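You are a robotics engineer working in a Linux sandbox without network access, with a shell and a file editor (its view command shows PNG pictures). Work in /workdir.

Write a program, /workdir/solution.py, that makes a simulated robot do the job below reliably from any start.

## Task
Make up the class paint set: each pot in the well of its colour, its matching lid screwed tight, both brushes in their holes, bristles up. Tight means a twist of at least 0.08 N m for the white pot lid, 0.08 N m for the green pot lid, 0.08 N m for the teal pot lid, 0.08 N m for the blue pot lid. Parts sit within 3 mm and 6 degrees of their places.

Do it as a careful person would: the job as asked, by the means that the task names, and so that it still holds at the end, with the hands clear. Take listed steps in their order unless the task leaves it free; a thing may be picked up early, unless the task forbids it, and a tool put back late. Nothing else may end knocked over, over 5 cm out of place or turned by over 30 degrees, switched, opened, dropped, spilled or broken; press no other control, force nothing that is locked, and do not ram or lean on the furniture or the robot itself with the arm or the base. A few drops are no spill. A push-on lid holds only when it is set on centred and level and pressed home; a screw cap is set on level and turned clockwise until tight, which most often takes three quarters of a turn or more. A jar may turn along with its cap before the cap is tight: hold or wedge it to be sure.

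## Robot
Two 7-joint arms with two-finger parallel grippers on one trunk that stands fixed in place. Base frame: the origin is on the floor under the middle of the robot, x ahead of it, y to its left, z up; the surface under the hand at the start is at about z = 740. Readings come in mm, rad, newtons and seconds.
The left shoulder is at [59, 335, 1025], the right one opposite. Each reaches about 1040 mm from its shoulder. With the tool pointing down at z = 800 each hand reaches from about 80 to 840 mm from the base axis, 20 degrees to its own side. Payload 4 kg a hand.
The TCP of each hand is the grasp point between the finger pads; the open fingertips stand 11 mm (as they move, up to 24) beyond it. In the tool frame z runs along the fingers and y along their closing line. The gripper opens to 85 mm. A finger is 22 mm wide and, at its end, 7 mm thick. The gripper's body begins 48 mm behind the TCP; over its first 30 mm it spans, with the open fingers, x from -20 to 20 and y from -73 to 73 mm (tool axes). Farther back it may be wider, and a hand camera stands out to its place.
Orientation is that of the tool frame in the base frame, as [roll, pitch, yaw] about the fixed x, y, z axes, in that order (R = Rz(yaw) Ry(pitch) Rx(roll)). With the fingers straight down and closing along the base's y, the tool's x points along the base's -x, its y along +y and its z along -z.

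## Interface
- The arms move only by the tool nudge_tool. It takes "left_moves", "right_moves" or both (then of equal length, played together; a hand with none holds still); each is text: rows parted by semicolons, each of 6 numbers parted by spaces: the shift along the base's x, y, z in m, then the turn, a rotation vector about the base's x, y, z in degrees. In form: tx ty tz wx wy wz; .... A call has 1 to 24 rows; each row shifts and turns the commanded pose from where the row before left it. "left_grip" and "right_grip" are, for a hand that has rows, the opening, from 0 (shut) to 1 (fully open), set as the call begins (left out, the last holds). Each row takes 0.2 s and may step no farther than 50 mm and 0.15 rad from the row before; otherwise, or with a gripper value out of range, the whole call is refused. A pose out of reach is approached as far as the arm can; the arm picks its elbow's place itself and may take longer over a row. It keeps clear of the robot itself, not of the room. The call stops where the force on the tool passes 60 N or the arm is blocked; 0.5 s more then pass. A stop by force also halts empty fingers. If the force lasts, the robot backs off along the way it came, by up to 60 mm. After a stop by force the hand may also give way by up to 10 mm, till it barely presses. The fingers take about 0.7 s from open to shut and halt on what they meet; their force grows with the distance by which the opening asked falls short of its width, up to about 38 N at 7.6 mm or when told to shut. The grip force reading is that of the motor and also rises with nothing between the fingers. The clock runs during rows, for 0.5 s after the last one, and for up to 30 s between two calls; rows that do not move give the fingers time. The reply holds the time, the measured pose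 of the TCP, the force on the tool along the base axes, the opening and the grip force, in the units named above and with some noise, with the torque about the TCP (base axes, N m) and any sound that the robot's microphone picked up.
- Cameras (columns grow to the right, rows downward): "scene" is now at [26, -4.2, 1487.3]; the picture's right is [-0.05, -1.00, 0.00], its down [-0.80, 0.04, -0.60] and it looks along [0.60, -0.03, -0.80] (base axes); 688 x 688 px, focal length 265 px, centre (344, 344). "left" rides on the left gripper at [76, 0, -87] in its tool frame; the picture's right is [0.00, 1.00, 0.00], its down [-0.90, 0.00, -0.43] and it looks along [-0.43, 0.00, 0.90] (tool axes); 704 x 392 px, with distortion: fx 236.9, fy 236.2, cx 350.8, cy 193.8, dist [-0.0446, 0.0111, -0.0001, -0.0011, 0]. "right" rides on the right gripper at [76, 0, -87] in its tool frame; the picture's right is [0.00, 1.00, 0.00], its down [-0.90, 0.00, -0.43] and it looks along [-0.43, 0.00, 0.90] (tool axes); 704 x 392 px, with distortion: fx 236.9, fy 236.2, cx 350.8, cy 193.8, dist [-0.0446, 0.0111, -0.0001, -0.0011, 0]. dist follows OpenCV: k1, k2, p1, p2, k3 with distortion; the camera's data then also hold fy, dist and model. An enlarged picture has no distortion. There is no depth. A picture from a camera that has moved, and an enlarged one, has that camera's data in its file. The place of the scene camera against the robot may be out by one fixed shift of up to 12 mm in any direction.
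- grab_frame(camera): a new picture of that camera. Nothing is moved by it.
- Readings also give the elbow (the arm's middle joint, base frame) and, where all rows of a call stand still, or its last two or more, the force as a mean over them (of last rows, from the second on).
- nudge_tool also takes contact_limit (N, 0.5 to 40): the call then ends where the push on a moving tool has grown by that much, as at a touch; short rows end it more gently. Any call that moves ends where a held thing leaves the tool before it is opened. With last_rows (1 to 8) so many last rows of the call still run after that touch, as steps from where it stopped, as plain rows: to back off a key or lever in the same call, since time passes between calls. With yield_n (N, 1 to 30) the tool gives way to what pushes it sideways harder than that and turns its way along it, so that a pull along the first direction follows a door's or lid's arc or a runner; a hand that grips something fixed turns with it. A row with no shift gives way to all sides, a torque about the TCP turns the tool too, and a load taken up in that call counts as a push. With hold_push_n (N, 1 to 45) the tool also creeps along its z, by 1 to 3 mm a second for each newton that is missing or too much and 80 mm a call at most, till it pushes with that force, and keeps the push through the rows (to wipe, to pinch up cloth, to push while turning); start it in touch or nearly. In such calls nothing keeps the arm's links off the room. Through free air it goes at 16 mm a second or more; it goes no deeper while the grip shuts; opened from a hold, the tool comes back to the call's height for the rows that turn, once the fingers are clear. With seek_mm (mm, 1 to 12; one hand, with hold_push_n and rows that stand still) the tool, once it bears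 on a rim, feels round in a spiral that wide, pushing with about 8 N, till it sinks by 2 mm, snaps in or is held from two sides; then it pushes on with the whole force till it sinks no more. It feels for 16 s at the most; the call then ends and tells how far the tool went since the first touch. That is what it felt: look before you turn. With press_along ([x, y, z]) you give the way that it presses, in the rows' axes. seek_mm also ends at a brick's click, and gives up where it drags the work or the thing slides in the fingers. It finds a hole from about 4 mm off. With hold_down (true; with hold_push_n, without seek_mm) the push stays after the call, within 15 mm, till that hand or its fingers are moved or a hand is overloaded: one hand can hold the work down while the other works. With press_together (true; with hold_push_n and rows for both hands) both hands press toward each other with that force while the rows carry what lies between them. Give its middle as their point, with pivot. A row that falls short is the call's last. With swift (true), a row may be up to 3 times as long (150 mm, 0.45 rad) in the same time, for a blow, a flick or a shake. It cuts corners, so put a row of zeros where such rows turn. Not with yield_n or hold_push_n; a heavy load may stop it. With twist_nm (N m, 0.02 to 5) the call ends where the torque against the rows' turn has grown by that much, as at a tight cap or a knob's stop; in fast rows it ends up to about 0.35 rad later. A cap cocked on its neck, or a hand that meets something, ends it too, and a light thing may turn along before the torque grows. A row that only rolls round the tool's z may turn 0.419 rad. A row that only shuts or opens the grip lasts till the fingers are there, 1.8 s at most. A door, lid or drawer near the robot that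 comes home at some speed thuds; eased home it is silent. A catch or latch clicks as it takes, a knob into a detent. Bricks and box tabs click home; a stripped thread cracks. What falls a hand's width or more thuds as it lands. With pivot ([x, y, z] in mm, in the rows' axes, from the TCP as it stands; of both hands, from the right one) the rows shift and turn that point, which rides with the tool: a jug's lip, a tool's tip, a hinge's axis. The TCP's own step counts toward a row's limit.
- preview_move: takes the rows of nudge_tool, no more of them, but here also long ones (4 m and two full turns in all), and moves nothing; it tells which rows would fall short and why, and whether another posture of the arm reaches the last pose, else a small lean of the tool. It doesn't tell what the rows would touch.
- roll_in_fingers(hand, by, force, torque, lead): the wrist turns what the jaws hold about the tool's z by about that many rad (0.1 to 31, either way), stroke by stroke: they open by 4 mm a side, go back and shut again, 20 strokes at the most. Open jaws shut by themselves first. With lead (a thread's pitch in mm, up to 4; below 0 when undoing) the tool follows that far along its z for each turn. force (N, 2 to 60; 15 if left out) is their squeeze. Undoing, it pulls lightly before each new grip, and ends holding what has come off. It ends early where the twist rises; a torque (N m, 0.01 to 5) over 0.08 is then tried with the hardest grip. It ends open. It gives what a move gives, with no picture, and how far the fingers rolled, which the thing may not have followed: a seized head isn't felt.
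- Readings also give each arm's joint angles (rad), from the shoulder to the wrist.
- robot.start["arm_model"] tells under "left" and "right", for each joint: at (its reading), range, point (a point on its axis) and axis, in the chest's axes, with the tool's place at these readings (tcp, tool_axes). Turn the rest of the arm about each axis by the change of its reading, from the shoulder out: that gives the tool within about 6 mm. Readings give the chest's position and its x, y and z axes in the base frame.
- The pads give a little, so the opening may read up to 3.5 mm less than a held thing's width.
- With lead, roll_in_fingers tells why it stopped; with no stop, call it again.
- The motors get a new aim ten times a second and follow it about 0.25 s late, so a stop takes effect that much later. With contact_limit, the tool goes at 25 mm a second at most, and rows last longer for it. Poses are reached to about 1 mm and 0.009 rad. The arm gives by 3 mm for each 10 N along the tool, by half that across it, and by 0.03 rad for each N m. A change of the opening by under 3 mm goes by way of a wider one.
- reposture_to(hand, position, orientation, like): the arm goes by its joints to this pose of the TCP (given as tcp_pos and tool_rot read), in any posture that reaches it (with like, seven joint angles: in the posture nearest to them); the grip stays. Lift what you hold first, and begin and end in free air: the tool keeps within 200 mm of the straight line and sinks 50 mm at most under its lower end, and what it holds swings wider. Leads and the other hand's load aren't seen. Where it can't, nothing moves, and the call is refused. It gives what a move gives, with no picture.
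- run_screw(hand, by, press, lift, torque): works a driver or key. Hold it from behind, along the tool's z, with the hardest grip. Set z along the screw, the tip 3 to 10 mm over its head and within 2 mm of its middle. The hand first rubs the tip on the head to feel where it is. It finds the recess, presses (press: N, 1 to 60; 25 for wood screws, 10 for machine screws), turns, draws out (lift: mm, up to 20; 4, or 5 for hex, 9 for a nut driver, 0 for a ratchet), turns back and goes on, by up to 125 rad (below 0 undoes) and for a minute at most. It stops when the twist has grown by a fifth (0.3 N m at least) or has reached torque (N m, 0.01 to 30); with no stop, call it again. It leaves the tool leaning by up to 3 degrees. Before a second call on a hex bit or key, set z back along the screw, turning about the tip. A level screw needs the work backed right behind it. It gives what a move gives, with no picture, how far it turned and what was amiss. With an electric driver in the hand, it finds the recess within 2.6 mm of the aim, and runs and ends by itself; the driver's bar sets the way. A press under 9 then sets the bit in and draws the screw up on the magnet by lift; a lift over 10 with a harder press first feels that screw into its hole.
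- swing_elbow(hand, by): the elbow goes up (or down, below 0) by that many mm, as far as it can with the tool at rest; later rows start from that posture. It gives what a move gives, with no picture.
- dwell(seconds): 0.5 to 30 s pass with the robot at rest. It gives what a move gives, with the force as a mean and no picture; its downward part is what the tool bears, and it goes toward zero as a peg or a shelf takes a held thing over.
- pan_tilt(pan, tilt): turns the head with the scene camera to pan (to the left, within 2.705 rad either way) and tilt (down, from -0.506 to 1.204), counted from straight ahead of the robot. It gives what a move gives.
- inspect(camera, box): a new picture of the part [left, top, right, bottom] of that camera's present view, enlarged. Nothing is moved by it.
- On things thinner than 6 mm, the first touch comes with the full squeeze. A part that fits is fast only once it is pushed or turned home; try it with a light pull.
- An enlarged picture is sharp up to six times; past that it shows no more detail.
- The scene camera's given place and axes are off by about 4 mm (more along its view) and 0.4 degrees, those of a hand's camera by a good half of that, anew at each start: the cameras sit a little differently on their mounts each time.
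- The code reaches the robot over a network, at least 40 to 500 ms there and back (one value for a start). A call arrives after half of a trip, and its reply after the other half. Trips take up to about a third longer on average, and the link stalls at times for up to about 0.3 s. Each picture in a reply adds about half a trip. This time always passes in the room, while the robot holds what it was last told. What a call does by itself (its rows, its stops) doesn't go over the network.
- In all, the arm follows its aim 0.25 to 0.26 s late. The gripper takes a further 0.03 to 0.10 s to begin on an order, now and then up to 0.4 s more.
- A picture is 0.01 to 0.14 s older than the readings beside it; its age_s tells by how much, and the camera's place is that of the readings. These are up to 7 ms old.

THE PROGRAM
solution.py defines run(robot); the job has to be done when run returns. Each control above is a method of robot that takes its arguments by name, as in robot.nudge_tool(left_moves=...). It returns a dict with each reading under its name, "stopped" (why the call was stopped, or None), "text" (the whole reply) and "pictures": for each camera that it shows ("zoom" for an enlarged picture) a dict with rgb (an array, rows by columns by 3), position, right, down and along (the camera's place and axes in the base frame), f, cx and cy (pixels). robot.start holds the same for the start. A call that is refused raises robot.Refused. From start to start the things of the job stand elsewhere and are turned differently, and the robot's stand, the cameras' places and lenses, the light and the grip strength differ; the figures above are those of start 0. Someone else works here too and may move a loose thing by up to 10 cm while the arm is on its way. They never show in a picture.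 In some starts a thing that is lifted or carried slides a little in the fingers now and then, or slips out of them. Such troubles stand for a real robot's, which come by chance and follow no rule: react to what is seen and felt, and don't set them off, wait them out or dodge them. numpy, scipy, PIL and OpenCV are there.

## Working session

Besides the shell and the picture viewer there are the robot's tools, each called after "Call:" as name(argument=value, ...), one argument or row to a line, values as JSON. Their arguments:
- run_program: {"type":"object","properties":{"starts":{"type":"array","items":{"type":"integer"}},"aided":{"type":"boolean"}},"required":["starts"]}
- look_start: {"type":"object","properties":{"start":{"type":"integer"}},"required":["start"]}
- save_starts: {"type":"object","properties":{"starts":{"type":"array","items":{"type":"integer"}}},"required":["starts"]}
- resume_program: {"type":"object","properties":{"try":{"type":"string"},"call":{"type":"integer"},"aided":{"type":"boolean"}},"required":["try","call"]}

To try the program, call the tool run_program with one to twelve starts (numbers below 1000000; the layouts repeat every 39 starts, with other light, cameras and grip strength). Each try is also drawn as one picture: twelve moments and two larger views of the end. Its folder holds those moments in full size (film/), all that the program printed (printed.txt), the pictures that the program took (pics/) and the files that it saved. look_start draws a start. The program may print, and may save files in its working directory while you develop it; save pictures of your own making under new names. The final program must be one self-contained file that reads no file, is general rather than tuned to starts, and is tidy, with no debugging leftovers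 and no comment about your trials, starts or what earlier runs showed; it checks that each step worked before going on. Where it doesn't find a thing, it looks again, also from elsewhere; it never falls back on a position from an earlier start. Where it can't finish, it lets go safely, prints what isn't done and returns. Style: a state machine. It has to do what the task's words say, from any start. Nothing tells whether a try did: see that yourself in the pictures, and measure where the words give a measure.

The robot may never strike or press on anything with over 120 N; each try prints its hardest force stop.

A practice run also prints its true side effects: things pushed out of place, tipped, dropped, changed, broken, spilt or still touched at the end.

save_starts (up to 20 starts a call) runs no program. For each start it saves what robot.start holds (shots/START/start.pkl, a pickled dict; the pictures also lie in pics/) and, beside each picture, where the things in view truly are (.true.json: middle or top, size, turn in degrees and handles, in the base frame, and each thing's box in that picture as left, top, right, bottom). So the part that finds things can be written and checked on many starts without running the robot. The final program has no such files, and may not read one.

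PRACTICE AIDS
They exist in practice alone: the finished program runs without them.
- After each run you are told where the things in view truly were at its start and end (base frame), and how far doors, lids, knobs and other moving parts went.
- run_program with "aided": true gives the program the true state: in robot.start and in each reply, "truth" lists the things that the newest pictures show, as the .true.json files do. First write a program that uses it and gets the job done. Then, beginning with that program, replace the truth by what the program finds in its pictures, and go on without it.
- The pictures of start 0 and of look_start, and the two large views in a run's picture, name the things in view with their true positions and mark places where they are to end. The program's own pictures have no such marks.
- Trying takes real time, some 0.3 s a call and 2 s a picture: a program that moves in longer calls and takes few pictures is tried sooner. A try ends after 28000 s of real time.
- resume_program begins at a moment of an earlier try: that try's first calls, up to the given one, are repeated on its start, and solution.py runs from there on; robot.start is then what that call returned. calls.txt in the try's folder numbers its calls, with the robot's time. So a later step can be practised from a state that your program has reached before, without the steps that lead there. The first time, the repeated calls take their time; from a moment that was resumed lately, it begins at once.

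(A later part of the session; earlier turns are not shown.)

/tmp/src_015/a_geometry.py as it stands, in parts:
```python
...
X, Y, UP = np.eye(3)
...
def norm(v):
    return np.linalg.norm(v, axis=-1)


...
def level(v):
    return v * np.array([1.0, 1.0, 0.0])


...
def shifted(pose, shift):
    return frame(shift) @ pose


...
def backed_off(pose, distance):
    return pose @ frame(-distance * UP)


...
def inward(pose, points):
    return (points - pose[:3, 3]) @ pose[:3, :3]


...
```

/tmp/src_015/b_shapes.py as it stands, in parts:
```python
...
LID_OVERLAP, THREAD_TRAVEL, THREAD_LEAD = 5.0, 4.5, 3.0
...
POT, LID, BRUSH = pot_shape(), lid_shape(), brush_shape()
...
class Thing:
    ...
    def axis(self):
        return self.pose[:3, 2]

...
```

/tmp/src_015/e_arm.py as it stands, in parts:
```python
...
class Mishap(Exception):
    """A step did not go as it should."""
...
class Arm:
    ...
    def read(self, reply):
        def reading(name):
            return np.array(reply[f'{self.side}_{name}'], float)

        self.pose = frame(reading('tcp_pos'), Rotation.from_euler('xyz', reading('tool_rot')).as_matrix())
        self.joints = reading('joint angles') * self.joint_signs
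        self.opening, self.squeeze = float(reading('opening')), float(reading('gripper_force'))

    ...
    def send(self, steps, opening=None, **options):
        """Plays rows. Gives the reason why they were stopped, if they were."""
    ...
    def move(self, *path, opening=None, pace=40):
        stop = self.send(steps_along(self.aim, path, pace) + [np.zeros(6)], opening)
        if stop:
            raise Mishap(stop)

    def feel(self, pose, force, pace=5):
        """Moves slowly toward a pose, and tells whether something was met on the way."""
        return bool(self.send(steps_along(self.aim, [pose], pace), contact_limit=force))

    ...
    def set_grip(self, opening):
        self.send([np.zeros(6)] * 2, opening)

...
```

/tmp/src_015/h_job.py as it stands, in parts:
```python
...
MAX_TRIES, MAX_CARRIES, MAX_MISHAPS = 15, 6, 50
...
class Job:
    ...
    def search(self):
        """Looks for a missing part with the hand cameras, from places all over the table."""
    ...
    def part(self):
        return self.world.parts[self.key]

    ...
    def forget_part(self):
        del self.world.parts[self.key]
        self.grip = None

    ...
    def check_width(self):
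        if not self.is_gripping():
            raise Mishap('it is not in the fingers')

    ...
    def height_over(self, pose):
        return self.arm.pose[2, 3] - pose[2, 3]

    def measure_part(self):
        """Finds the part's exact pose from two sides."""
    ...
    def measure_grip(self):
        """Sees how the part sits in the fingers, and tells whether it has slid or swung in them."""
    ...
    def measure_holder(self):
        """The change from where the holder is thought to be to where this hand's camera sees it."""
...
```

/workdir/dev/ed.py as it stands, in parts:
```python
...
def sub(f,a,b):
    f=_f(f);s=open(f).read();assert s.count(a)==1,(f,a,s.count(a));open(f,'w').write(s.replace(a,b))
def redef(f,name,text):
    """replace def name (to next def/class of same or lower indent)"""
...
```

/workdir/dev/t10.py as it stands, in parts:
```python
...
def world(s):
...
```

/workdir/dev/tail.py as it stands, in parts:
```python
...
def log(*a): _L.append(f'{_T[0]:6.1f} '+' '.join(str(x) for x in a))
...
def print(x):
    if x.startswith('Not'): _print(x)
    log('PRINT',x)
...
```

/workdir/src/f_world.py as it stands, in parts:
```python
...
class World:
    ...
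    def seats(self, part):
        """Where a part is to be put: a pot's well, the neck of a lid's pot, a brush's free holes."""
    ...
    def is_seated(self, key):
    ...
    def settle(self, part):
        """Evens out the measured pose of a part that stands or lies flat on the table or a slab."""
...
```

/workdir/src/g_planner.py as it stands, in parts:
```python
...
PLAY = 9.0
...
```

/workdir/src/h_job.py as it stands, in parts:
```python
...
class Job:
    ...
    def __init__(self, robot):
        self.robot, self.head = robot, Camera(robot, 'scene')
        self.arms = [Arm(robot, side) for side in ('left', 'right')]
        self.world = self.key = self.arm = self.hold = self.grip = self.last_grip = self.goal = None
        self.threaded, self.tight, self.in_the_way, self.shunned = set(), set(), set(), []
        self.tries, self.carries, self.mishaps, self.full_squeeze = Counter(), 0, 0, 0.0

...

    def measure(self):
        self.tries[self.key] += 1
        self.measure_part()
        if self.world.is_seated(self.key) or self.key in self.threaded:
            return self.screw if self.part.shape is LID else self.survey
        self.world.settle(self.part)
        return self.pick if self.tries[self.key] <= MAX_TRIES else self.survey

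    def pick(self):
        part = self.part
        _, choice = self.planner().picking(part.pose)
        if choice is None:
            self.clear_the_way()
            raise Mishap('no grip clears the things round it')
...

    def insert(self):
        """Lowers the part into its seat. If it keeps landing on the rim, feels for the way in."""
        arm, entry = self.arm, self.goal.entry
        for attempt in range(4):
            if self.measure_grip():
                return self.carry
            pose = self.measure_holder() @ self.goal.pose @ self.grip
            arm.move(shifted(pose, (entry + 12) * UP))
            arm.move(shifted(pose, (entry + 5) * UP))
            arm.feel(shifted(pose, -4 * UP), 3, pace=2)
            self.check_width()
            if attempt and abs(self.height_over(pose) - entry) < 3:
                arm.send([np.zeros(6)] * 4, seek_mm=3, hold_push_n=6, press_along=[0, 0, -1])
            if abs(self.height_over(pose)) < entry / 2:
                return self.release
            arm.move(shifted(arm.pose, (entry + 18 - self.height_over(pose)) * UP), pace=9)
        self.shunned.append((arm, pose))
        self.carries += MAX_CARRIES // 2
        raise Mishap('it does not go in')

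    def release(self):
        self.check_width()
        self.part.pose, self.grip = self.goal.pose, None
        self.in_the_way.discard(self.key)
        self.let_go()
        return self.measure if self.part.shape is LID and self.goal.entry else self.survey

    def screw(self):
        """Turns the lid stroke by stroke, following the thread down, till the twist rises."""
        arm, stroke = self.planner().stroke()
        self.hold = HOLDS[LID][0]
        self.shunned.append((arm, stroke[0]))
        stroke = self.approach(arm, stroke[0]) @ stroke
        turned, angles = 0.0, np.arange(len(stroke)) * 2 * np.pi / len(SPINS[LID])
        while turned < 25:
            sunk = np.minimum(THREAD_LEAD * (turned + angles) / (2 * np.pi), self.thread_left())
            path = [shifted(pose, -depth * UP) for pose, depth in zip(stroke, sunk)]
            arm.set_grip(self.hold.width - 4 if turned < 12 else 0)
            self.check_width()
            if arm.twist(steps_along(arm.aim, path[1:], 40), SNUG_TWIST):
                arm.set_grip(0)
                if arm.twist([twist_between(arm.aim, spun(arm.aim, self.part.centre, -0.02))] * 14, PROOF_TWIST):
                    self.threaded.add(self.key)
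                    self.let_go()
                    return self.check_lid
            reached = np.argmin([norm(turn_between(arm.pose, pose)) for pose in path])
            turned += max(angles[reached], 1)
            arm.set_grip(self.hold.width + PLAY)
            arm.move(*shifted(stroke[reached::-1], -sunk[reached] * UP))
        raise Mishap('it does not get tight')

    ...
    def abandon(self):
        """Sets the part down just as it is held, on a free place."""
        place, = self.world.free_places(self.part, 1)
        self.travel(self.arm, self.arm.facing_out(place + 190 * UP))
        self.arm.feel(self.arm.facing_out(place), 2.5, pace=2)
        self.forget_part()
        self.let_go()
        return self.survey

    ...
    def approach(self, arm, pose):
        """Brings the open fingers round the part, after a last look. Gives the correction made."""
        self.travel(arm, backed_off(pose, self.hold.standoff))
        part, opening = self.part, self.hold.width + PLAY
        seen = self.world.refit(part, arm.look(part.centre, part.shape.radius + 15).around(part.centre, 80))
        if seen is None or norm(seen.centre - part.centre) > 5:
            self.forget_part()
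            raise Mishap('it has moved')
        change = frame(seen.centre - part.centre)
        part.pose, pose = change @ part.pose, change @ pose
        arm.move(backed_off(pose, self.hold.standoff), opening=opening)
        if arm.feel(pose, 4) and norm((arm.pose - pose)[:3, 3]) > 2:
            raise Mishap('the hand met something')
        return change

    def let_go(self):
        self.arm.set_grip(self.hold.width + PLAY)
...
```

```bash
cd /workdir && cat src/f_world.py src/g_planner.py; cat dev/tail.py; cat build.sh sm.sh lg.sh dev/ed.py
```

```text
# ------------------------------------------------------------------------- what is on the table

POTS = [(POT, colour) for colour in COLOURS]
LIDS = [(LID, colour) for colour in COLOURS]
BRUSHES = [(BRUSH, 'yellow', number) for number in range(len(HOLES))]
PATCH = slab_shape('patch', (19, 9, 0.1))

Goal = namedtuple('Goal', 'pose entry')


class World:
    """Where the things are believed to be. A part's key begins with its shape and its colour."""

    def __init__(self, view):
        self.holder = self.find_slab(HOLDER, view, -300, 300)
        middle = self.holder.centre[1]
        self.slabs = [self.holder, self.find_slab(POT_BOARD, view, middle + 100, 520),
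                      self.find_slab(LID_BOARD, view, -520, middle - 100)]
        patches = view.colours(outward(self.holder.pose, PATCHES[:, None] + 0.6 * PATCH.skin))
        self.well_colours = max(itertools.permutations(COLOURS), key=lambda order: sum(
            has_colour(patch, colour).mean() for patch, colour in zip(patches, order)))
        self.backdrop = Backdrop(view, self.slabs)
        self.parts, self.ghosts = {}, []

    @staticmethod
    def find_slab(shape, view, right, left):
        slab = find_slab(shape, view, grid(range(380, 800, 4), np.arange(right, left, 4), [0]))
        scaled = slab.at(slab.pose)
        refine([scaled], [view], slack=SLIDING + (0, 0, 10, 0.01, 0.01, 0), reaches=(6, 4, 2.5, 1.5))
        if evidence(scaled, [view]).edges < 0.45:
            raise Mishap(f'the {shape.name} is not to be seen')
        return slab

    def others(self, thing=None):
        return [other for other in [*self.slabs, *self.parts.values()] if other is not thing]

    def seats(self, part):
        """Where a part is to be put: a pot's well, the neck of a lid's pot, a brush's free holes."""
        if part.shape is BRUSH:
            seats = [Goal(self.holder.pose @ frame(hole + UP * (75 - HOLE_DEPTH)), HOLE_DEPTH) for hole in HOLES]
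            return [seat for seat in seats
                    if all(norm(other.centre - seat.pose[:3, 3]) > 15 for other in self.others(part))]
        floor = WELLS[self.well_colours.index(part.colour)] - WELL_DEPTH * UP
        height, entry = (26, WELL_DEPTH) if part.shape is POT else (52 + 6.5 - LID_OVERLAP, LID_OVERLAP)
        return [Goal(self.holder.pose @ frame(floor + height * UP), entry)]

    def is_seated(self, key):
        part = self.parts.get(key)
        if part is None or angle_between(part.axis, UP) > np.radians(6):
            return False
        sunk = THREAD_TRAVEL if part.shape is LID else 0
        feet = [inward(seat.pose, outward(part.pose, UP * part.shape.skin[:, 2].min()))
                - UP * part.shape.skin[:, 2].min() for seat in self.seats(part)]
        return any(norm(foot[:2]) < 3 and -3 - sunk < foot[2] < 3 for foot in feet)

    def move_slab(self, slab, pose):
        """What sits in the holder goes along with it."""
        for key in [key for key in self.parts if slab is self.holder and self.is_seated(key)]:
            self.parts[key].pose = pose @ inverse(slab.pose) @ self.parts[key].pose
        slab.pose = pose

    def refit(self, thing, view):
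        """A copy of the thing, slid to where this view shows it, or None if it is not there."""
        copy, solids = thing.at(thing.pose), solids_of(self.others(thing))
        refine([copy], [view], solids, SLIDING)
        return copy if evidence(copy, [view], solids).edges > 0.42 else None

    def update(self, view, held=None):
        """Checks each thing against the head camera's view, and looks for those that are missing."""
        for slab in self.slabs:
            seen = self.refit(slab, view) or self.find_slab(slab.shape, view, *slab.centre[1] + (-130, 130))
            if norm(seen.skin - slab.skin).max() > 2:
                self.move_slab(slab, seen.pose)
        for key, part in list(self.parts.items()):
            if part is not held:
                seen = self.refit(part, view)
                if seen is None:
                    del self.parts[key]
                elif norm(seen.centre - part.centre) > 4:
                    part.pose = seen.pose
        self.seek(view)

    def seek(self, view):
        missing = [key for key in BRUSHES + POTS + LIDS if key not in self.parts]
        patches = [Thing(PATCH, self.holder.pose @ frame(place)) for place in PATCHES]
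        for key in sorted(missing, key=lambda key: key[1] == 'white'):
            is_open = ~silhouettes(view, [*patches, *self.parts.values(), *self.ghosts], 4)
            is_open &= self.backdrop.foreground(view)
            guesses = [guess for guess in sightings(view, *key[:2], is_open, solids_of(self.others()))
                       if guess.evidence.edges > 0.42 and guess.evidence.surface > 0.25
                       and guess.evidence.gain > (10 if guess.shape is LID else 20)]
            if guesses:
                self.parts[key] = max(guesses, key=merit)

    def settle(self, part):
        """Evens out the measured pose of a part that stands or lies flat on the table or a slab."""
        ways = [UP, -UP, *(compass(4) if part.shape is POT else [unit(level(part.pose[2, :3]))])]
        top = part.pose[:3, :3] @ max(ways, key=lambda way: way @ part.pose[2, :3])
        flat = part.at(frame(part.centre, swing(top, UP) @ part.pose[:3, :3]))
        floor = max([TABLE_Z] + [2 * slab.centre[2] - TABLE_Z for slab in self.slabs
                                 if slab.solids[0].distance(np.r_[part.centre[:2], slab.centre[2]]) < 2])
        drop = flat.skin[:, 2].min() - floor
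        if angle_between(top, UP) < np.radians(6) and abs(drop) < 3.5:
            part.pose = shifted(flat.pose, -drop * UP)

    def gaps(self, points, margins, part=None):
        """How near the points come to the table, the backdrop and each thing, in margins."""
        gaps = [((points[:, 2] - TABLE_Z) / margins).min(), (self.backdrop.distance(points) / margins).min()]
        for thing in self.others(part):
            near = norm(points - thing.centre) < thing.shape.radius + 20
            if near.any():
                gaps.append(min((solid.distance(points[near]) / margins[near]).min() for solid in thing.solids))
        return np.array(gaps)

    def free_places(self, part, count=4):
        """Roomy places on the near part of the table."""
        places = grid(range(410, 571, 20), range(-300, 301, 20), [TABLE_Z])
        room = np.min([solid.distance(places) for solid in solids_of(self.others(part))], 0) - part.shape.radius
        worth = np.where(room > 12, np.minimum(room, 70) - 0.1 * np.abs(places[:, 1]), -np.inf)
        chosen = []
        while len(chosen) < count and np.isfinite(worth).any():
            chosen.append(places[worth.argmax()])
            worth[norm(places - chosen[-1]) < 110] = -np.inf
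        return chosen


# ---------------------------------------------------------------------------- choosing grips

PLAY = 9.0
MAX_TILT = np.radians(62)
REGRIP_COST, USUAL_GRIP_COST = 2.2, 1.2
BODY_CORNERS = np.vstack([solid.skin(60) for solid in tool_solids(45)[8:]])
SPINS = {shape: np.array([frame(rotation=axes(way, UP)) for way in compass(count)])
         for shape, count in ((POT, 4), (LID, 24), (BRUSH, 24))}


class Hold:
    """A way to hold a shape: across a width, with the pads on a zone, from several directions."""

    def __init__(self, width, standoff, zone, rotations, offsets):
        self.width, self.standoff = width, standoff
        self.grips = np.array([backed_off(frame(zone.mean(0), rotation), 20) for rotation in rotations])
        self.offsets = np.array([frame(offset) for offset in offsets])
        self.looseness = np.array([[self.pad_cost(inward(grip @ offset, zone)) for offset in self.offsets]
                                   for grip in self.grips]) + 0.4 * abs(rotations[0][2, 1])
        solids = tool_solids(width + PLAY) + tool_solids(width)[:2]
        tool = np.vstack([solid.skin(4 - min(solid.pose[2, 3], 0) / 16) for solid in solids])
        self.sweep = np.vstack([tool, tool[tool[:, 2] < -40][::2] - standoff * UP])
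        self.margins = np.interp(self.sweep[:, 2], (-100, 10), (5, 1.3))

    @staticmethod
    def pad_cost(zone):
        """The cost of a grip whose pads cover little of the zone, given in the tool's frame."""
        inset = np.minimum(11 - np.abs(zone[:, 0]), 23.5 - zone[:, 2])
        share = np.clip(inset / 4, 0, 1).mean()
        return 0.4 / share + 0.02 * abs(zone[:, 0].mean()) if share > 0.35 else np.inf


def crosswise(limit):
    """Tool axes that close along the part's y and come at it from up to this far off its top."""
    return [turn(Y * np.radians(lean)) @ DOWN for lean in range(-limit, limit + 1, 10)]


def lengthwise(ways):
    """Tool axes that close along the part's axis and come at it along these ways."""
    return [axes(np.cross(sign * UP, way), way) for way in ways for sign in (-1, 1)]


HOLDS = {
    POT: [Hold(36, 45, grid(range(-8, 9, 2), [0], range(-6, 13, 2)), crosswise(180),
               grid((-6, 0, 6), [0], (-4, 0, 4))),
          Hold(52, 45, compass(16) * 7, lengthwise(compass(24)[:6]), grid([0], [0], (1, 5)))],
    LID: [Hold(34, 40, grid([0], [0], range(-6, 7)), crosswise(180),
               grid((-8, -4, 0, 4, 8), [0], (-2, -0.5, 4))),
          Hold(13, 45, compass(16) * 7, lengthwise([X]), grid([0], [0], (1, 5)))],
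    BRUSH: [Hold(11.5, 80, grid([0], [0], range(12, 25)), crosswise(120), grid((-7, 0, 7), [0], (-1.5, 2)))]}

Pick = namedtuple('Pick', 'arm hold pose')


def resting_goals(part, places):
    """The part upright or on its side at each place, to be gripped anew."""
    rotations = [axes(UP, way) for way in compass(8)]
    rotations += [axes(way, UP) for way in compass(8)[:{POT: 2, LID: 1, BRUSH: 0}[part.shape]]]
    return [Goal(frame(place - UP * (part.shape.skin @ rotation[2]).min(), rotation), 0)
            for place in places for rotation in rotations]


class Planner:
    """Chooses how to take up one part and where to put it, so that it gets to its seat."""

    def __init__(self, world, arms, part, shunned, may_seat=True):
        self.world, self.arms, self.part, self.shunned = world, arms, part, shunned
        self.goals = world.seats(part) * may_seat + resting_goals(part, world.free_places(part))
        self.targets = np.array([goal.pose for goal in self.goals])[:, None] @ SPINS[part.shape]
        self.ways = [(arm, hold, *way) for arm in arms for hold in HOLDS[part.shape]
                     for way in zip(hold.grips, hold.looseness)]
        self.efforts = np.array([self.placing_costs(*way[:3]).min(1) for way in self.ways])
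        self.to_go = np.array([0.0 if goal.entry else 50.0 for goal in self.goals])
        for _ in range(3):
            onward = self.efforts + (self.efforts + self.to_go).min(1, keepdims=True)
            self.to_go = np.minimum(self.to_go, REGRIP_COST + onward.min(0))

    def awkwardness(self, arm, hold, poses, max_slant=0.75):
        """What tool poses, and the ways in and out, cost the arm, leaving aside the things on the table."""
        tilt, slant = angle_between(poses[..., :3, 2], -UP), np.abs(poses[..., 2, 1])
        is_fair = (tilt < MAX_TILT) & (slant < max_slant)
        fair, costs = poses[is_fair], np.where(is_fair, 0.6 * tilt ** 2 + 0.3 * tilt + 2 * slant ** 2, np.inf)
        if len(fair):
            lowest = (fair[:, 2, :3] @ BODY_CORNERS.T).min(1) + fair[:, 2, 3]
            strain = np.maximum(arm.strain(fair), arm.strain(backed_off(fair, hold.standoff)))
            costs[is_fair] += np.where(lowest > TABLE_Z + 6, strain, np.inf)
        for pose in [pose for owner, pose in self.shunned if owner is arm]:
            unlike = 2 * np.sum((fair - pose)[:, :3, :3] ** 2, (1, 2)) + (norm((fair - pose)[:, :3, 3]) / 30) ** 2
            costs[is_fair] += 1.5 * np.exp(-unlike)
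        return costs

    def placing_costs(self, arm, hold, grip):
        """The awkwardness at each goal and spin. A part held by its ends cannot be seated."""
        costs = self.awkwardness(arm, hold, self.targets @ grip, 0.2)
        costs[[goal.entry > 0 and hold is not HOLDS[self.part.shape][0] for goal in self.goals]] = np.inf
        return costs

    def crowding(self, hold, pose, is_placing=False):
        """The cost of the hand's nearness to things. Placing, the fingers may reach the table first."""
        gaps = self.world.gaps(outward(pose, hold.sweep), hold.margins, self.part)[is_placing:]
        return np.sum(2 * np.maximum(gaps ** -2.0 - 0.15, 0)) if gaps.min() > 1 else np.inf

    def roomiest(self, hold, poses, costs, limit, is_placing=False):
        """The least cost under the limit once crowding is counted, and the index of that pose."""
        best = np.inf, None
        for index in zip(*np.unravel_index(np.argsort(costs, None)[:60], costs.shape)):
            if costs[index] + 0.05 >= min(limit, best[0]):
                break
            cost = costs[index] + self.crowding(hold, poses[index], is_placing)
            best = (cost, index) if cost < best[0] else best
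        return best

    def placing(self, arm, hold, grip, limit=np.inf):
        """The cost of the best goal for the part in this grip, and the index of goal and spin."""
        costs = self.placing_costs(arm, hold, grip) + self.to_go[:, None]
        return self.roomiest(hold, self.targets @ grip, costs, limit, True)

    def picking(self, pose):
        """The least cost of seating the part from this pose, and the pick to begin with."""
        spins, options, best = pose @ SPINS[self.part.shape], [], (np.inf, None)
        for (arm, hold, grip, looseness), then in zip(self.ways, (self.efforts + self.to_go).min(1)):
            first = self.awkwardness(arm, hold, spins @ grip)
            options += [(first + loose, then, arm, hold, grip @ offset)
                        for offset, loose in zip(hold.offsets, looseness) if first.min() + loose + then < np.inf]
        for first, then, arm, hold, grip in sorted(options, key=lambda option: option[0].min() + option[1]):
            cost, index = self.roomiest(hold, spins @ grip, first, best[0] - then)
            cost += self.placing(arm, hold, grip, best[0] - cost)[0] if cost + then < best[0] else np.inf
            if cost < best[0]:
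                best = cost, Pick(arm, hold, spins[index] @ grip)
        return best

    def destination(self, arm, hold, grip):
        """The best goal for the part in this grip. A resting place must leave room to go on from."""
        for _ in range(12):
            _, index = self.placing(arm, hold, grip)
            if index is None:
                raise Mishap('there is no room to put it down')
            goal = Goal(self.targets[index], self.goals[index[0]].entry)
            to_go = 0 if goal.entry else min(self.picking(goal.pose)[0] + REGRIP_COST - USUAL_GRIP_COST, 50)
            if to_go <= self.to_go[index[0]]:
                break
            self.to_go[index[0]] = to_go
        return goal

    def stroke(self):
        """The arm, and its poses in clockwise order, for one stroke of screwing a lid."""
        hold, best = HOLDS[LID][0], (np.inf, None, None)
        for arm, lean in itertools.product(self.arms, range(-30, 31, 10)):
            grip = frame(rotation=turn(Y * np.radians(lean)) @ DOWN) @ frame((lean / 4, 0, -20.5))
            poses = frame(self.part.centre) @ SPINS[LID][::-1] @ grip
            costs = self.awkwardness(arm, hold, poses)
            costs += [self.crowding(hold, pose) if cost < best[0] else 0 for pose, cost in zip(poses, costs)]
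            for steps, first in itertools.product((3, 5, 7, 10), range(len(poses))):
                index = (first + np.arange(steps + 1)) % len(poses)
                best = min(best, (costs[index].max() + 4 / steps + 0.2 * arm.is_parked, arm, poses[index]), key=lambda way: way[0])
        if best[1] is None:
            raise Mishap('no hand has room to turn it')
        return best[1:]




# ======================= DEV ONLY
import pickle as _pk, time as _time, traceback as _tb
np.set_printoptions(precision=2, suppress=True, linewidth=220)
_L=[];_T=[0.];_PICS=[];_J=[None]
def log(*a): _L.append(f'{_T[0]:6.1f} '+' '.join(str(x) for x in a))
def _tw(a,b):
    t=twist_between(a,b);return np.r_[t[:3],np.degrees(t[3:])].round(1)
class _R:
    def __init__(s,r): s._r=r;s.start=r.start;s.Refused=r.Refused;s.n=0
    def __getattr__(s,name):
        f=getattr(s._r,name)
        def g(**k):
            s.n+=1
            if _T[0]>2400: raise RuntimeError('too long')
            try: r=f(**k)
            except s.Refused as e: log('  REFUSED',name,e);raise
            _T[0]=r.get('time_s',_T[0])
            if name=='inspect':
                j=_J[0];p={x:v for x,v in r['pictures']['zoom'].items() if x!='rgb'}
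                a={a.side:a for a in j.arms}.get(k['camera'])
                p.update(cam=k['camera'],t=_T[0],tool=a and a.pose,opening=a and a.opening,truth=r.get('truth'),state=_J[1:][-1],key=name_of(j.key),grip=j.grip,last_grip=j.last_grip,
                  errors=[c.error for c in [j.head]+[a.camera for a in j.arms]],things=[(t.shape.name,t.colour,t.pose) for t in j.world.others()] if j.world else [])
                _PICS.append(p)
            elif name=='preview_move':
                for x in r:
                    if 'short' in x: log('  PREVIEW',x,r[x])
            else:
                side=k.get('hand') or [x for x in ('left','right') if x+'_moves' in k][0]
                o={x:(round(v,2) if isinstance(v,float) else v) for x,v in k.items() if 'moves' not in x and x not in('like','position','orientation','hand')}
                log(f'  #{s.n}',side[0],name[:5],o or '',np.array(r[side+'_tcp_pos']),'F',np.array(r[side+'_wrist_force']),'Mz',r[side+'_moment'][2],'op',r[side+'_opening'],r[side+'_gripper_force'],'q',np.array(r[side+'_joint angles']).round(1),(r['stopped'] or '')[:110],*[f'{x}: {r[x]}' for x in r if 'reach' in x or 'sound' in x or 'heard' in x or 'went' in x])
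            return r
        return g
def _wrap(cls,name,after=None,before=None):
    f=getattr(cls,name)
    def g(self,*a,**k):
        b=before(self,*a,**k) if before else None
        try: r=f(self,*a,**k)
        except Mishap as e: raise
        if after: after(self,r,b,*a)
        return r
    g.__name__=name;setattr(cls,name,g)
for _n in 'set_up survey search measure pick carry put_down insert release screw check_lid abandon recover finish'.split():
    _wrap(Job,_n,before=lambda s,n=_n:(_J.append(n),log('STATE',n,name_of(s.key),'pic',len(_PICS))))
_wrap(Job,'measure_part',lambda s,r,b:log(' measured',s.part,s.part.centre,s.part.axis))
_wrap(Job,'set_up',lambda s,r,b:log(' holder',s.world.holder.centre,[c.error*[1,1,1,57,57,57] for c in [s.head]+[a.camera for a in s.arms]]))
_wrap(Job,'measure_grip',lambda s,r,b:log(' in hand','SLID' if r else '',_tw(inverse(b),inverse(s.grip))),lambda s:s.last_grip)
_wrap(Job,'measure_holder',lambda s,r,b:log(' holder seen',_tw(s.goal.pose,r@s.goal.pose),'target',(r@s.goal.pose@s.grip)[:3,3],'tool z',(s.goal.pose@s.grip)[:3,2]))
_wrap(Job,'approach',lambda s,r,b,arm,pose:log(' approach fix',r[:3,3],'err',_tw(r@pose,arm.pose),'tool z',pose[:3,2],'w',s.hold.width))
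def _upd(s,r,b,*a):
    for k in POTS+LIDS+BRUSHES:
        if k not in s.parts: log(' missing',name_of(k))
        elif b.get(k) is not s.parts[k]: log(' found',s.parts[k],s.parts[k].centre,s.parts[k].axis,np.array(s.parts[k].evidence))
_wrap(World,'seek',_upd,lambda s,*a:dict(s.parts))
_wrap(World,'move_slab',None,lambda s,slab,pose:log(' slab moved',slab,_tw(slab.pose,pose)))
_print=print
def print(x):
    if x.startswith('Not'): _print(x)
    log('PRINT',x)
def run(robot):
    try:
        _J[0]=Job(_R(robot));_J[0].run()
    except Exception: log(_tb.format_exc());_print(_tb.format_exc()[-400:])
    open('log.txt','w').write('\n'.join(_L)+'\n');_pk.dump(_PICS,open('pics.pkl','wb'))
#!/bin/bash
# build.sh [dev]
cd /workdir; cat src/*.py > solution.py
[ "$1" = dev ] && cat dev/tail.py ${2:+dev/$2.py} >> solution.py
python -c "import solution" && wc -l solution.py
#!/bin/bash
for d in /workdir/runs/$1_start*; do echo "== ${d##*start}: $(grep -c SLID $d/log.txt) slid, $(grep -c 'STATE abandon' $d/log.txt) abandon, $(grep -c seek_mm $d/log.txt) seek, $(grep -c 'STATE pick' $d/log.txt) picks"; grep PRINT $d/log.txt | grep -v "Not done" | cut -c14- | sed -E 's/stopped in row [0-9]+ \([a-z]+ hand\): //; s/; the commanded.*//' | sort | uniq -c | sed -E 's/ +/ /g'; done
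#!/bin/bash
# lg.sh run t0 t1 [q]   or  lg.sh run 'pattern' nlines
if [[ "$2" =~ ^[0-9.]+$ ]]; then awk -v a=$2 -v b=$3 '$1>=a && $1<=b' /workdir/runs/$1/log.txt; else grep -m1 -A$3 "$2" /workdir/runs/$1/log.txt; fi | sed -E "s/ +/ /g; s/nudge //; s/'//g; s/(left|right)_grip/g/; s/\[ /[/g; s/ \]/]/g; s/contact_limit/cl/; s/, hold_push_n: 6, press_along: \[0, 0, -1\]//; s/stopped in row ([0-9]+) \([a-z]+ hand\)/STOP \1/" | if [ "$4" = q ]; then cat; else sed -E 's/ q \[[^]]*\]//'; fi | cut -c1-${W:-150}
import glob
def _f(k): return glob.glob(f'/workdir/src/{k}*.py')[0] if len(k)==1 else k
def sub(f,a,b):
    f=_f(f);s=open(f).read();assert s.count(a)==1,(f,a,s.count(a));open(f,'w').write(s.replace(a,b))
def redef(f,name,text):
    """replace def name (to next def/class of same or lower indent)"""
    import re
    f=_f(f);L=open(f).read().split('\n')
    I=[i for i,l in enumerate(L) if re.match(r'\s*(def|class) '+name+r'\b',l)];assert len(I)==1,(name,I)
    i=I[0];ind=len(L[i])-len(L[i].lstrip());j=i+1
    while j<len(L) and (not L[j].strip() or len(L[j])-len(L[j].lstrip())>ind): j+=1
    k=j
    while not L[k-1].strip(): k-=1
    L[i:(k if text.strip() else j)]=text.strip('\n').split('\n') if text.strip() else [];open(f,'w').write('\n'.join(L))
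```

```bash
cd /workdir && python - <<'E'
import sys;sys.path.insert(0,'dev')
from ed import *
sub('h',"        self.threaded, self.tight, self.in_the_way, self.shunned = set(), set(), set(), []",
        "        self.thread_bites, self.tight, self.in_the_way, self.shunned = {}, set(), set(), []")
redef('h','measure','''
    def measure(self):
        """Takes a close look at the part, and tells from it what is left to do with it."""
        self.tries[self.key] += 1
        self.measure_part()
        if self.part.shape is LID:
            if self.thread_bites.get(self.key, self.world.is_set_on(self.part)):
                return self.screw
        elif self.world.is_seated(self.key):
            return self.survey
        self.world.settle(self.part)
        return self.pick if self.tries[self.key] <= MAX_TRIES else self.survey
''')
redef('h','insert','''
    def insert(self):
        """Lowers the part into its seat. If it keeps landing on the rim, feels for the way in.

        A lid is let go once it bears on the neck: its thread may have caught, and would lift the pot.
        """
        arm, entry = self.arm, self.goal.entry
        for attempt in range(4):
            if self.measure_grip():
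                return self.carry
            pose = self.measure_holder() @ self.goal.pose @ self.grip
            arm.move(shifted(pose, (entry + 12) * UP))
            arm.move(shifted(pose, (entry + 5) * UP))
            arm.feel(shifted(pose, -4 * UP), 3, pace=2)
            self.check_width()
            if attempt and self.part.shape is not LID and abs(self.height_over(pose) - entry) < 3:
                arm.send([np.zeros(6)] * 4, seek_mm=3, hold_push_n=6, press_along=[0, 0, -1])
            if self.height_over(pose) < (entry + 3 if self.part.shape is LID else entry / 2):
                return self.release
            arm.move(shifted(arm.pose, (entry + 18 - self.height_over(pose)) * UP), pace=9)
        self.shunned.append((arm, pose))
        self.carries += MAX_CARRIES // 2
        raise Mishap('it does not go in')
''')
E
./lg.sh 015_start29 'STATE insert .* lid' 0; grep -n "STATE insert .* lid" runs/015_start29/log.txt | head -20; for d in runs/015_start*; do awk '/STATE/{s=$3" "$5} /holder seen/{split($0,a,"target");gsub(/[\[\]]/," ",a[2]);split(a[2],b," ");z=b[3]} s=="insert lid" && /contact_limit/{l=$0;sub(/.*} \[/,"",l);gsub(/\]/," ",l);split(l,c," ");printf "%.1f%s ",c[3]-z,($0~/stopped/?"":"*")}' $d/log.txt; echo; done
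```

```text
 465.4 STATE insert white lid pic 84
217: 465.4 STATE insert white lid pic 84
275: 592.0 STATE insert teal lid pic 100
333: 719.0 STATE insert blue lid pic 116
418: 911.8 STATE insert green lid pic 142
429: 926.7 STATE insert green lid pic 149
466: 982.4 STATE insert green lid pic 166
0.5 0.1 0.1 1.3 
2.4 0.0 3.2 0.0 0.0 
0.5 -0.1 0.1 -0.2 
4.5 -0.4 0.1 0.3 0.2 
0.3 0.4 4.3 0.1 0.6 
0.6 0.1 -0.0 2.8 14.2 13.9 14.1 14.3 16.5 16.0 15.4 15.6 
-0.4 0.1 4.4 -0.3 4.8 4.5 6.2 5.9 4.6 4.4 4.7 4.1 6.6 4.9 4.6 4.9 6.6 6.3 6.7 6.6 -1.3 
5.7 4.6 0.6 0.4 -0.0 
0.3 -0.2 -0.3 0.5 
0.1 -0.2 0.4 0.4 
0.1 0.3 0.9 -0.4 
-0.9 0.4 -0.5 0.1 
```

```bash
cd /workdir && grep -B1 -A1 seek_mm runs/01[25]_start*/log.txt | sed -E 's/runs.//; s/log.txt//; s/ q \[[^]]*\]//; s/ +/ /g; s/.hold_push_n.: 6, .press_along.: \[0, 0, -1\]//; s/stopped in row.*//' | cut -c1-230 | grep -v "^--" | head -50
```

```text
015_start33/- 861.0 #517 r nudge {'contact_limit': 3} [644.4 -14. 825.8] F [-0.1 0.6 0.5] Mz 0.02 op 34.0 20.8 
015_start33/: 878.3 #518 r nudge {'seek_mm': 3, } [647.5 -13.8 825.4] F [-0.2 1.5 4.9] Mz 0.01 op 34.0 21.1 the right tool went since the first touch: [2.6, 0.6, -0.2]
015_start33/- 879.8 #519 r nudge [646.4 -15.8 839.8] F [-0.4 -0.2 -0.5] Mz -0.02 op 34.0 21.1 
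015_start33/- 885.3 #525 r nudge {'contact_limit': 3} [645.3 -14.6 826.2] F [ 0. -1. 0.4] Mz 0.0 op 34.0 20.8 
015_start33/: 902.6 #526 r nudge {'seek_mm': 3, } [648.1 -13.6 825.4] F [-1.1 1.5 6.2] Mz 0.03 op 34.0 20.8 the right tool went since the first touch: [3.0, 0.9, 0.0]
015_start33/- 904.0 #527 r nudge [649. -17.3 837.5] F [ 0.5 0.1 -0.1] Mz -0.05 op 34.0 20.9 
015_start33/- 909.6 #533 r nudge {'contact_limit': 3} [645.8 -13.5 826. ] F [-0.4 0.3 1.2] Mz 0.01 op 34.0 21.0 
015_start33/: 927.0 #534 r nudge {'seek_mm': 3, } [649.8 -13.9 825.5] F [-1.1 0.3 5.4] Mz 0.01 op 34.0 21.3 the right tool went since the first touch: [3.4, -0.6, 0.0]
015_start33/- 928.3 #535 r nudge [649.6 -16.2 839.9] F [ 0.7 -0.6 0.3] Mz 0.0 op 34.0 20.6 
015_start33/- 960.6 #561 r nudge {'contact_limit': 3} [642.8 -5.4 825.8] F [-0.2 -0.5 -0.1] Mz -0.02 op 34.0 20.7 
015_start33/: 978.0 #562 r nudge {'seek_mm': 3, } [645.8 -5.6 825.5] F [1.6 1.4 5.1] Mz 0.04 op 34.0 20.7 the right tool went since the first touch: [3.0, -0.5, 0.0]
015_start33/- 979.6 #563 r nudge [645.9 -8. 840.6] F [-0.2 0.5 0. ] Mz -0.02 op 34.0 20.7 
015_start33/- 985.1 #569 r nudge {'contact_limit': 3} [641.5 -5.2 826. ] F [ 0.5 -0.9 0.9] Mz 0.0 op 34.0 20.6 
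015_start33/:1002.5 #570 r nudge {'seek_mm': 3, } [644.6 -6.3 825.8] F [-0.3 1.9 5.9] Mz 0.01 op 34.0 21.1 the right tool went since the first touch: [3.2, -0.5, 0.0]
015_start33/-1004.0 #571 r nudge [644. -7. 840.1] F [ 0.5 0.4 -0.5] Mz 0.02 op 34.0 21.3 
015_start33/-1009.6 #577 r nudge {'contact_limit': 3} [641.9 -5.1 825.4] F [-0.2 0.3 0.9] Mz 0.02 op 34.0 20.9 
015_start33/:1026.9 #578 r nudge {'seek_mm': 3, } [645.2 -5.4 825.3] F [-0.5 0.6 4.7] Mz 0.01 op 34.0 20.9 the right tool went since the first touch: [2.8, -0.5, 0.0]
015_start33/-1028.5 #579 r nudge [645. -7. 840.1] F [ 0.4 0.8 -0.6] Mz 0.01 op 34.0 20.6 
015_start33/-1101.3 #634 r nudge {'contact_limit': 3} [659.6 -21.4 826.9] F [0.4 0.4 0.4] Mz -0.02 op 34.1 21.4 
015_start33/:1118.7 #635 r nudge {'seek_mm': 3, } [660.5 -24.4 826.3] F [1.1 0.4 5.8] Mz -0.02 op 34.1 20.8 the right tool went since the first touch: [0.8, -3.2, -0.2]
015_start33/-1120.2 #636 r nudge [658.3 -24.2 842. ] F [-0.2 0.9 0.5] Mz -0.01 op 34.1 20.6 
015_start33/-1125.8 #642 r nudge {'contact_limit': 3} [659.3 -21.8 826.6] F [-0.4 -0.4 1.2] Mz 0.03 op 34.1 20.9 
015_start33/:1143.1 #643 r nudge {'seek_mm': 3, } [660.1 -25.1 826.3] F [0.4 0. 7.6] Mz -0.04 op 34.1 20.9 the right tool went since the first touch: [0.5, -3.3, -0.2]
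015_start33/-1144.7 #644 r nudge [658.3 -25.4 841.4] F [ 0.6 -0.6 0.7] Mz -0.01 op 34.1 19.9 
015_start33/-1150.2 #650 r nudge {'contact_limit': 3} [660.3 -21.9 826.8] F [ 0.9 -0.1 0.9] Mz -0.04 op 34.1 20.5 
015_start33/:1167.5 #651 r nudge {'seek_mm': 3, } [660.8 -25.2 826.5] F [ 0.9 -0.3 7.1] Mz -0.02 op 34.1 20.9 the right tool went since the first touch: [0.7, -3.2, 0.0]
015_start33/-1169.0 #652 r nudge [659.5 -24.4 838.9] F [ 0.3 1.3 -0.2] Mz 0.02 op 34.1 20.9 
015_start33/-1202.5 #679 r nudge {'contact_limit': 3} [645. 7.2 827. ] F [-0.2 -0.2 0.8] Mz 0.01 op 34.1 21.0 
015_start33/:1219.8 #680 r nudge {'seek_mm': 3, } [645.3 3.9 826.6] F [0. 0.9 4.4] Mz 0.05 op 34.1 20.8 the right tool went since the first touch: [0.0, -3.2, -0.1]
015_start33/-1221.2 #681 r nudge [643.7 1.6 837.8] F [ 0. -0.1 0.7] Mz 0.01 op 34.1 20.5 
015_start33/-1226.5 #687 r nudge {'contact_limit': 3} [644.8 5.6 826.8] F [-0.2 -0.7 0.6] Mz -0.02 op 34.1 21.0 
015_start33/:1243.8 #688 r nudge {'seek_mm': 3, } [645.3 2.5 826.6] F [0.6 0.6 7.7] Mz 0.04 op 34.1 21.0 the right tool went since the first touch: [0.3, -3.0, 0.0]
015_start33/-1245.2 #689 r nudge [643.9 1. 836.8] F [-0.3 -1.3 -0.5] Mz 0.03 op 34.1 20.8 
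015_start33/-1250.7 #695 r nudge {'contact_limit': 3} [644.4 5.1 827. ] F [-1.2 0.7 0.7] Mz -0.03 op 34.1 21.1 
015_start33/:1268.3 #696 r nudge {'seek_mm': 3, } [644.2 1.6 826.8] F [ 0.4 -0.1 4.6] Mz 0.02 op 34.1 20.9 the right tool went since the first touch: [-0.2, -3.5, 0.0]
015_start33/-1269.6 #697 r nudge [643. 1.1 838.1] F [-0.1 0.1 0.1] Mz -0.02 op 34.1 20.7 
015_start34/- 433.2 #268 l nudge {'contact_limit': 3} [ 578. -104.4 825.7] F [-0.6 -0.2 0.4] Mz 0.01 op 33.7 36.4 
015_start34/: 443.3 #269 l nudge {'seek_mm': 3, } [ 576.2 -101.9 821.6] F [-0.8 -1.2 0.7] Mz 0.02 op 33.7 36.0 
015_start34/- 443.3 STATE release teal lid pic 86
015_start35/- 356.0 #228 r nudge {'contact_limit': 3} [596.2 39. 810.4] F [-1.2 -0.2 -0.4] Mz 0.02 op 35.8 28.0 
015_start35/: 359.4 #229 r nudge {'seek_mm': 3, } [596.1 38.5 796.4] F [-0.2 -1. 0.5] Mz -0.01 op 35.8 28.1 
015_start35/- 359.4 STATE release teal pot pic 76
```

```bash
cd /workdir && python - <<'E'
import sys;sys.path.insert(0,'dev')
from ed import *
redef('h','insert','''
    def insert(self):
        """Lowers the part into its seat. If it keeps landing on the rim, feels for the way in.

        A lid is never lifted off the neck again: its thread may have caught, and would lift the pot.
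        """
        arm, entry, is_lid = self.arm, self.goal.entry, self.part.shape is LID
        for attempt in range(4):
            if self.measure_grip():
                return self.carry
            pose = self.measure_holder() @ self.goal.pose @ self.grip
            arm.move(shifted(pose, (entry + 12) * UP))
            arm.move(shifted(pose, (entry + 5) * UP))
            arm.feel(shifted(pose, -4 * UP), 3, pace=2)
            self.check_width()
            is_on_rim = abs(self.height_over(pose) - entry) < min(3, entry / 2)
            if is_on_rim and (attempt or is_lid):
                arm.send([np.zeros(6)] * 4, seek_mm=3, hold_push_n=6, press_along=[0, 0, -1])
            if abs(self.height_over(pose)) <= entry / 2 or (is_on_rim and is_lid):
                return self.release
            arm.move(shifted(arm.pose, (entry + 18 - self.height_over(pose)) * UP), pace=9)
        self.shunned.append((arm, pose))
        self.carries += MAX_CARRIES // 2
        raise Mishap('it does not go in')
''')
sub('h',"        self.in_the_way.discard(self.key)\n","        self.in_the_way.discard(self.key)\n        self.thread_bites.pop(self.key, None)\n")
sub('h',"self.threaded.add(self.key)","self.thread_bites[self.key] = True")
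sub('h',"        raise Mishap('it does not get tight')","        self.thread_bites[self.key] = False\n        raise Mishap('it does not get tight')")
sub('h',"""            raise Mishap('the hand met something')
        return change""","""            raise Mishap('the hand met something')
        if norm((arm.pose - pose)[:3, 3]) > 1:
            arm.feel(pose, 4)
        return change""")
redef('h','let_go','''
    def let_go(self, play=PLAY):
        hold, self.hold = self.hold, None
        self.arm.set_grip(hold.width + play)
        self.arm.move(backed_off(self.arm.pose, hold.standoff), pace=12)
''')
sub('h',"""        self.forget_part()
        self.let_go()
        return self.survey""","""        self.forget_part()
        self.let_go(3 * PLAY)
        return self.survey""")
sub('f',"""    def move_slab(self""",'''    def is_set_on(self, lid):
        """Whether a lid is round the neck of its pot, if not quite level."""
        seat, = self.seats(lid)
        offset = inward(seat.pose, lid.centre)
        return lid.axis[2] > 0.95 and norm(offset[:2]) < 3 and -3 - THREAD_TRAVEL < offset[2] < 3.5

    def move_slab(self''')
E
grep -h "approach fix" runs/015_start*/log.txt | sed -E 's/.*err \[([^]]*)\].*/\1/' | awk '{print int(10*sqrt($1*$1+$2*$2+$3*$3))/10}' | sort -n | awk '{a[NR]=$1}END{print NR,a[int(NR/2)],a[int(NR*.75)],a[int(NR*.9)],a[NR]}'; ls dev
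```

```text
196 1.3 1.9 2.2 3.5
base0.py
cal10.pkl
cal14.pkl
cal20.pkl
cal21.pkl
cal27.pkl
cal29.pkl
cal31.pkl
cal34.pkl
cal35.pkl
cal36.pkl
cal7.pkl
collect.py
cs.py
ed.py
ld.py
lids.pkl
m0.py
res.pkl
rv.py
show.py
t10.py
t11.py
t12.py
t13.py
t14.py
t15.py
t16.py
t17.py
t2.py
t3.py
t4.py
t5.py
t6.py
t7.py
t8.py
t9.py
t_cal.py
tail.py
tc.py
tr.py
x1.py
```

```bash
cd /workdir && python - <<'E'
import glob,re,numpy as np
np.set_printoptions(precision=2,suppress=True)
R=[]
for f in glob.glob('runs/015_start*/log.txt'):
    L=open(f).read().split('\n')
    for i,l in enumerate(L):
        if 'approach fix' in l:
            v=lambda s:np.array(s.split(),float)
            e=v(re.search(r'err \[([^]]*)\]',l)[1]);z=v(re.search(r'tool z \[([^]]*)\]',l)[1])
            p=lambda s:v(re.search(r'\[([^]]*)\] F',s)[1])
            R.append(np.r_[e[:3],p(L[i+1])-p(L[i-1]),e[:3]@z,'stopped' in L[i-1],e[3:]])
R=np.array(R);print(R.mean(0),R.std(0));print([np.corrcoef(R[:,k],R[:,3+k])[0,1] for k in range(3)]);print((R[:,:3]+R[:,3:6]).std(0),(R[:,:3]+R[:,3:6]).mean(0))
E
```

```text
[ 0.1  -0.02 -0.24  0.04  0.02  0.3   0.28  0.    0.01  0.03 -0.  ] [0.86 0.91 0.89 0.26 0.25 0.36 0.87 0.   0.16 0.13 0.15]
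[np.float64(-0.26519940491847727), np.float64(-0.2154603723080888), np.float64(-0.22781246369988065)]
[0.83 0.89 0.88] [0.14 0.   0.06]
```

```bash
cd /workdir && python - <<'E'
import sys;sys.path.insert(0,'dev')
from ed import *
sub('h',"""        if arm.feel(pose, 4) and norm((arm.pose - pose)[:3, 3]) > 2:
            raise Mishap('the hand met something')
        if norm((arm.pose - pose)[:3, 3]) > 1:
            arm.feel(pose, 4)
""","""        for _ in range(2):
            has_met = arm.feel(pose, 4)
            if norm((arm.pose - pose)[:3, 3]) < 2:
                break
            if has_met:
                raise Mishap('the hand met something')
""")
E
./build.sh dev
```

```text
1713 solution.py
```

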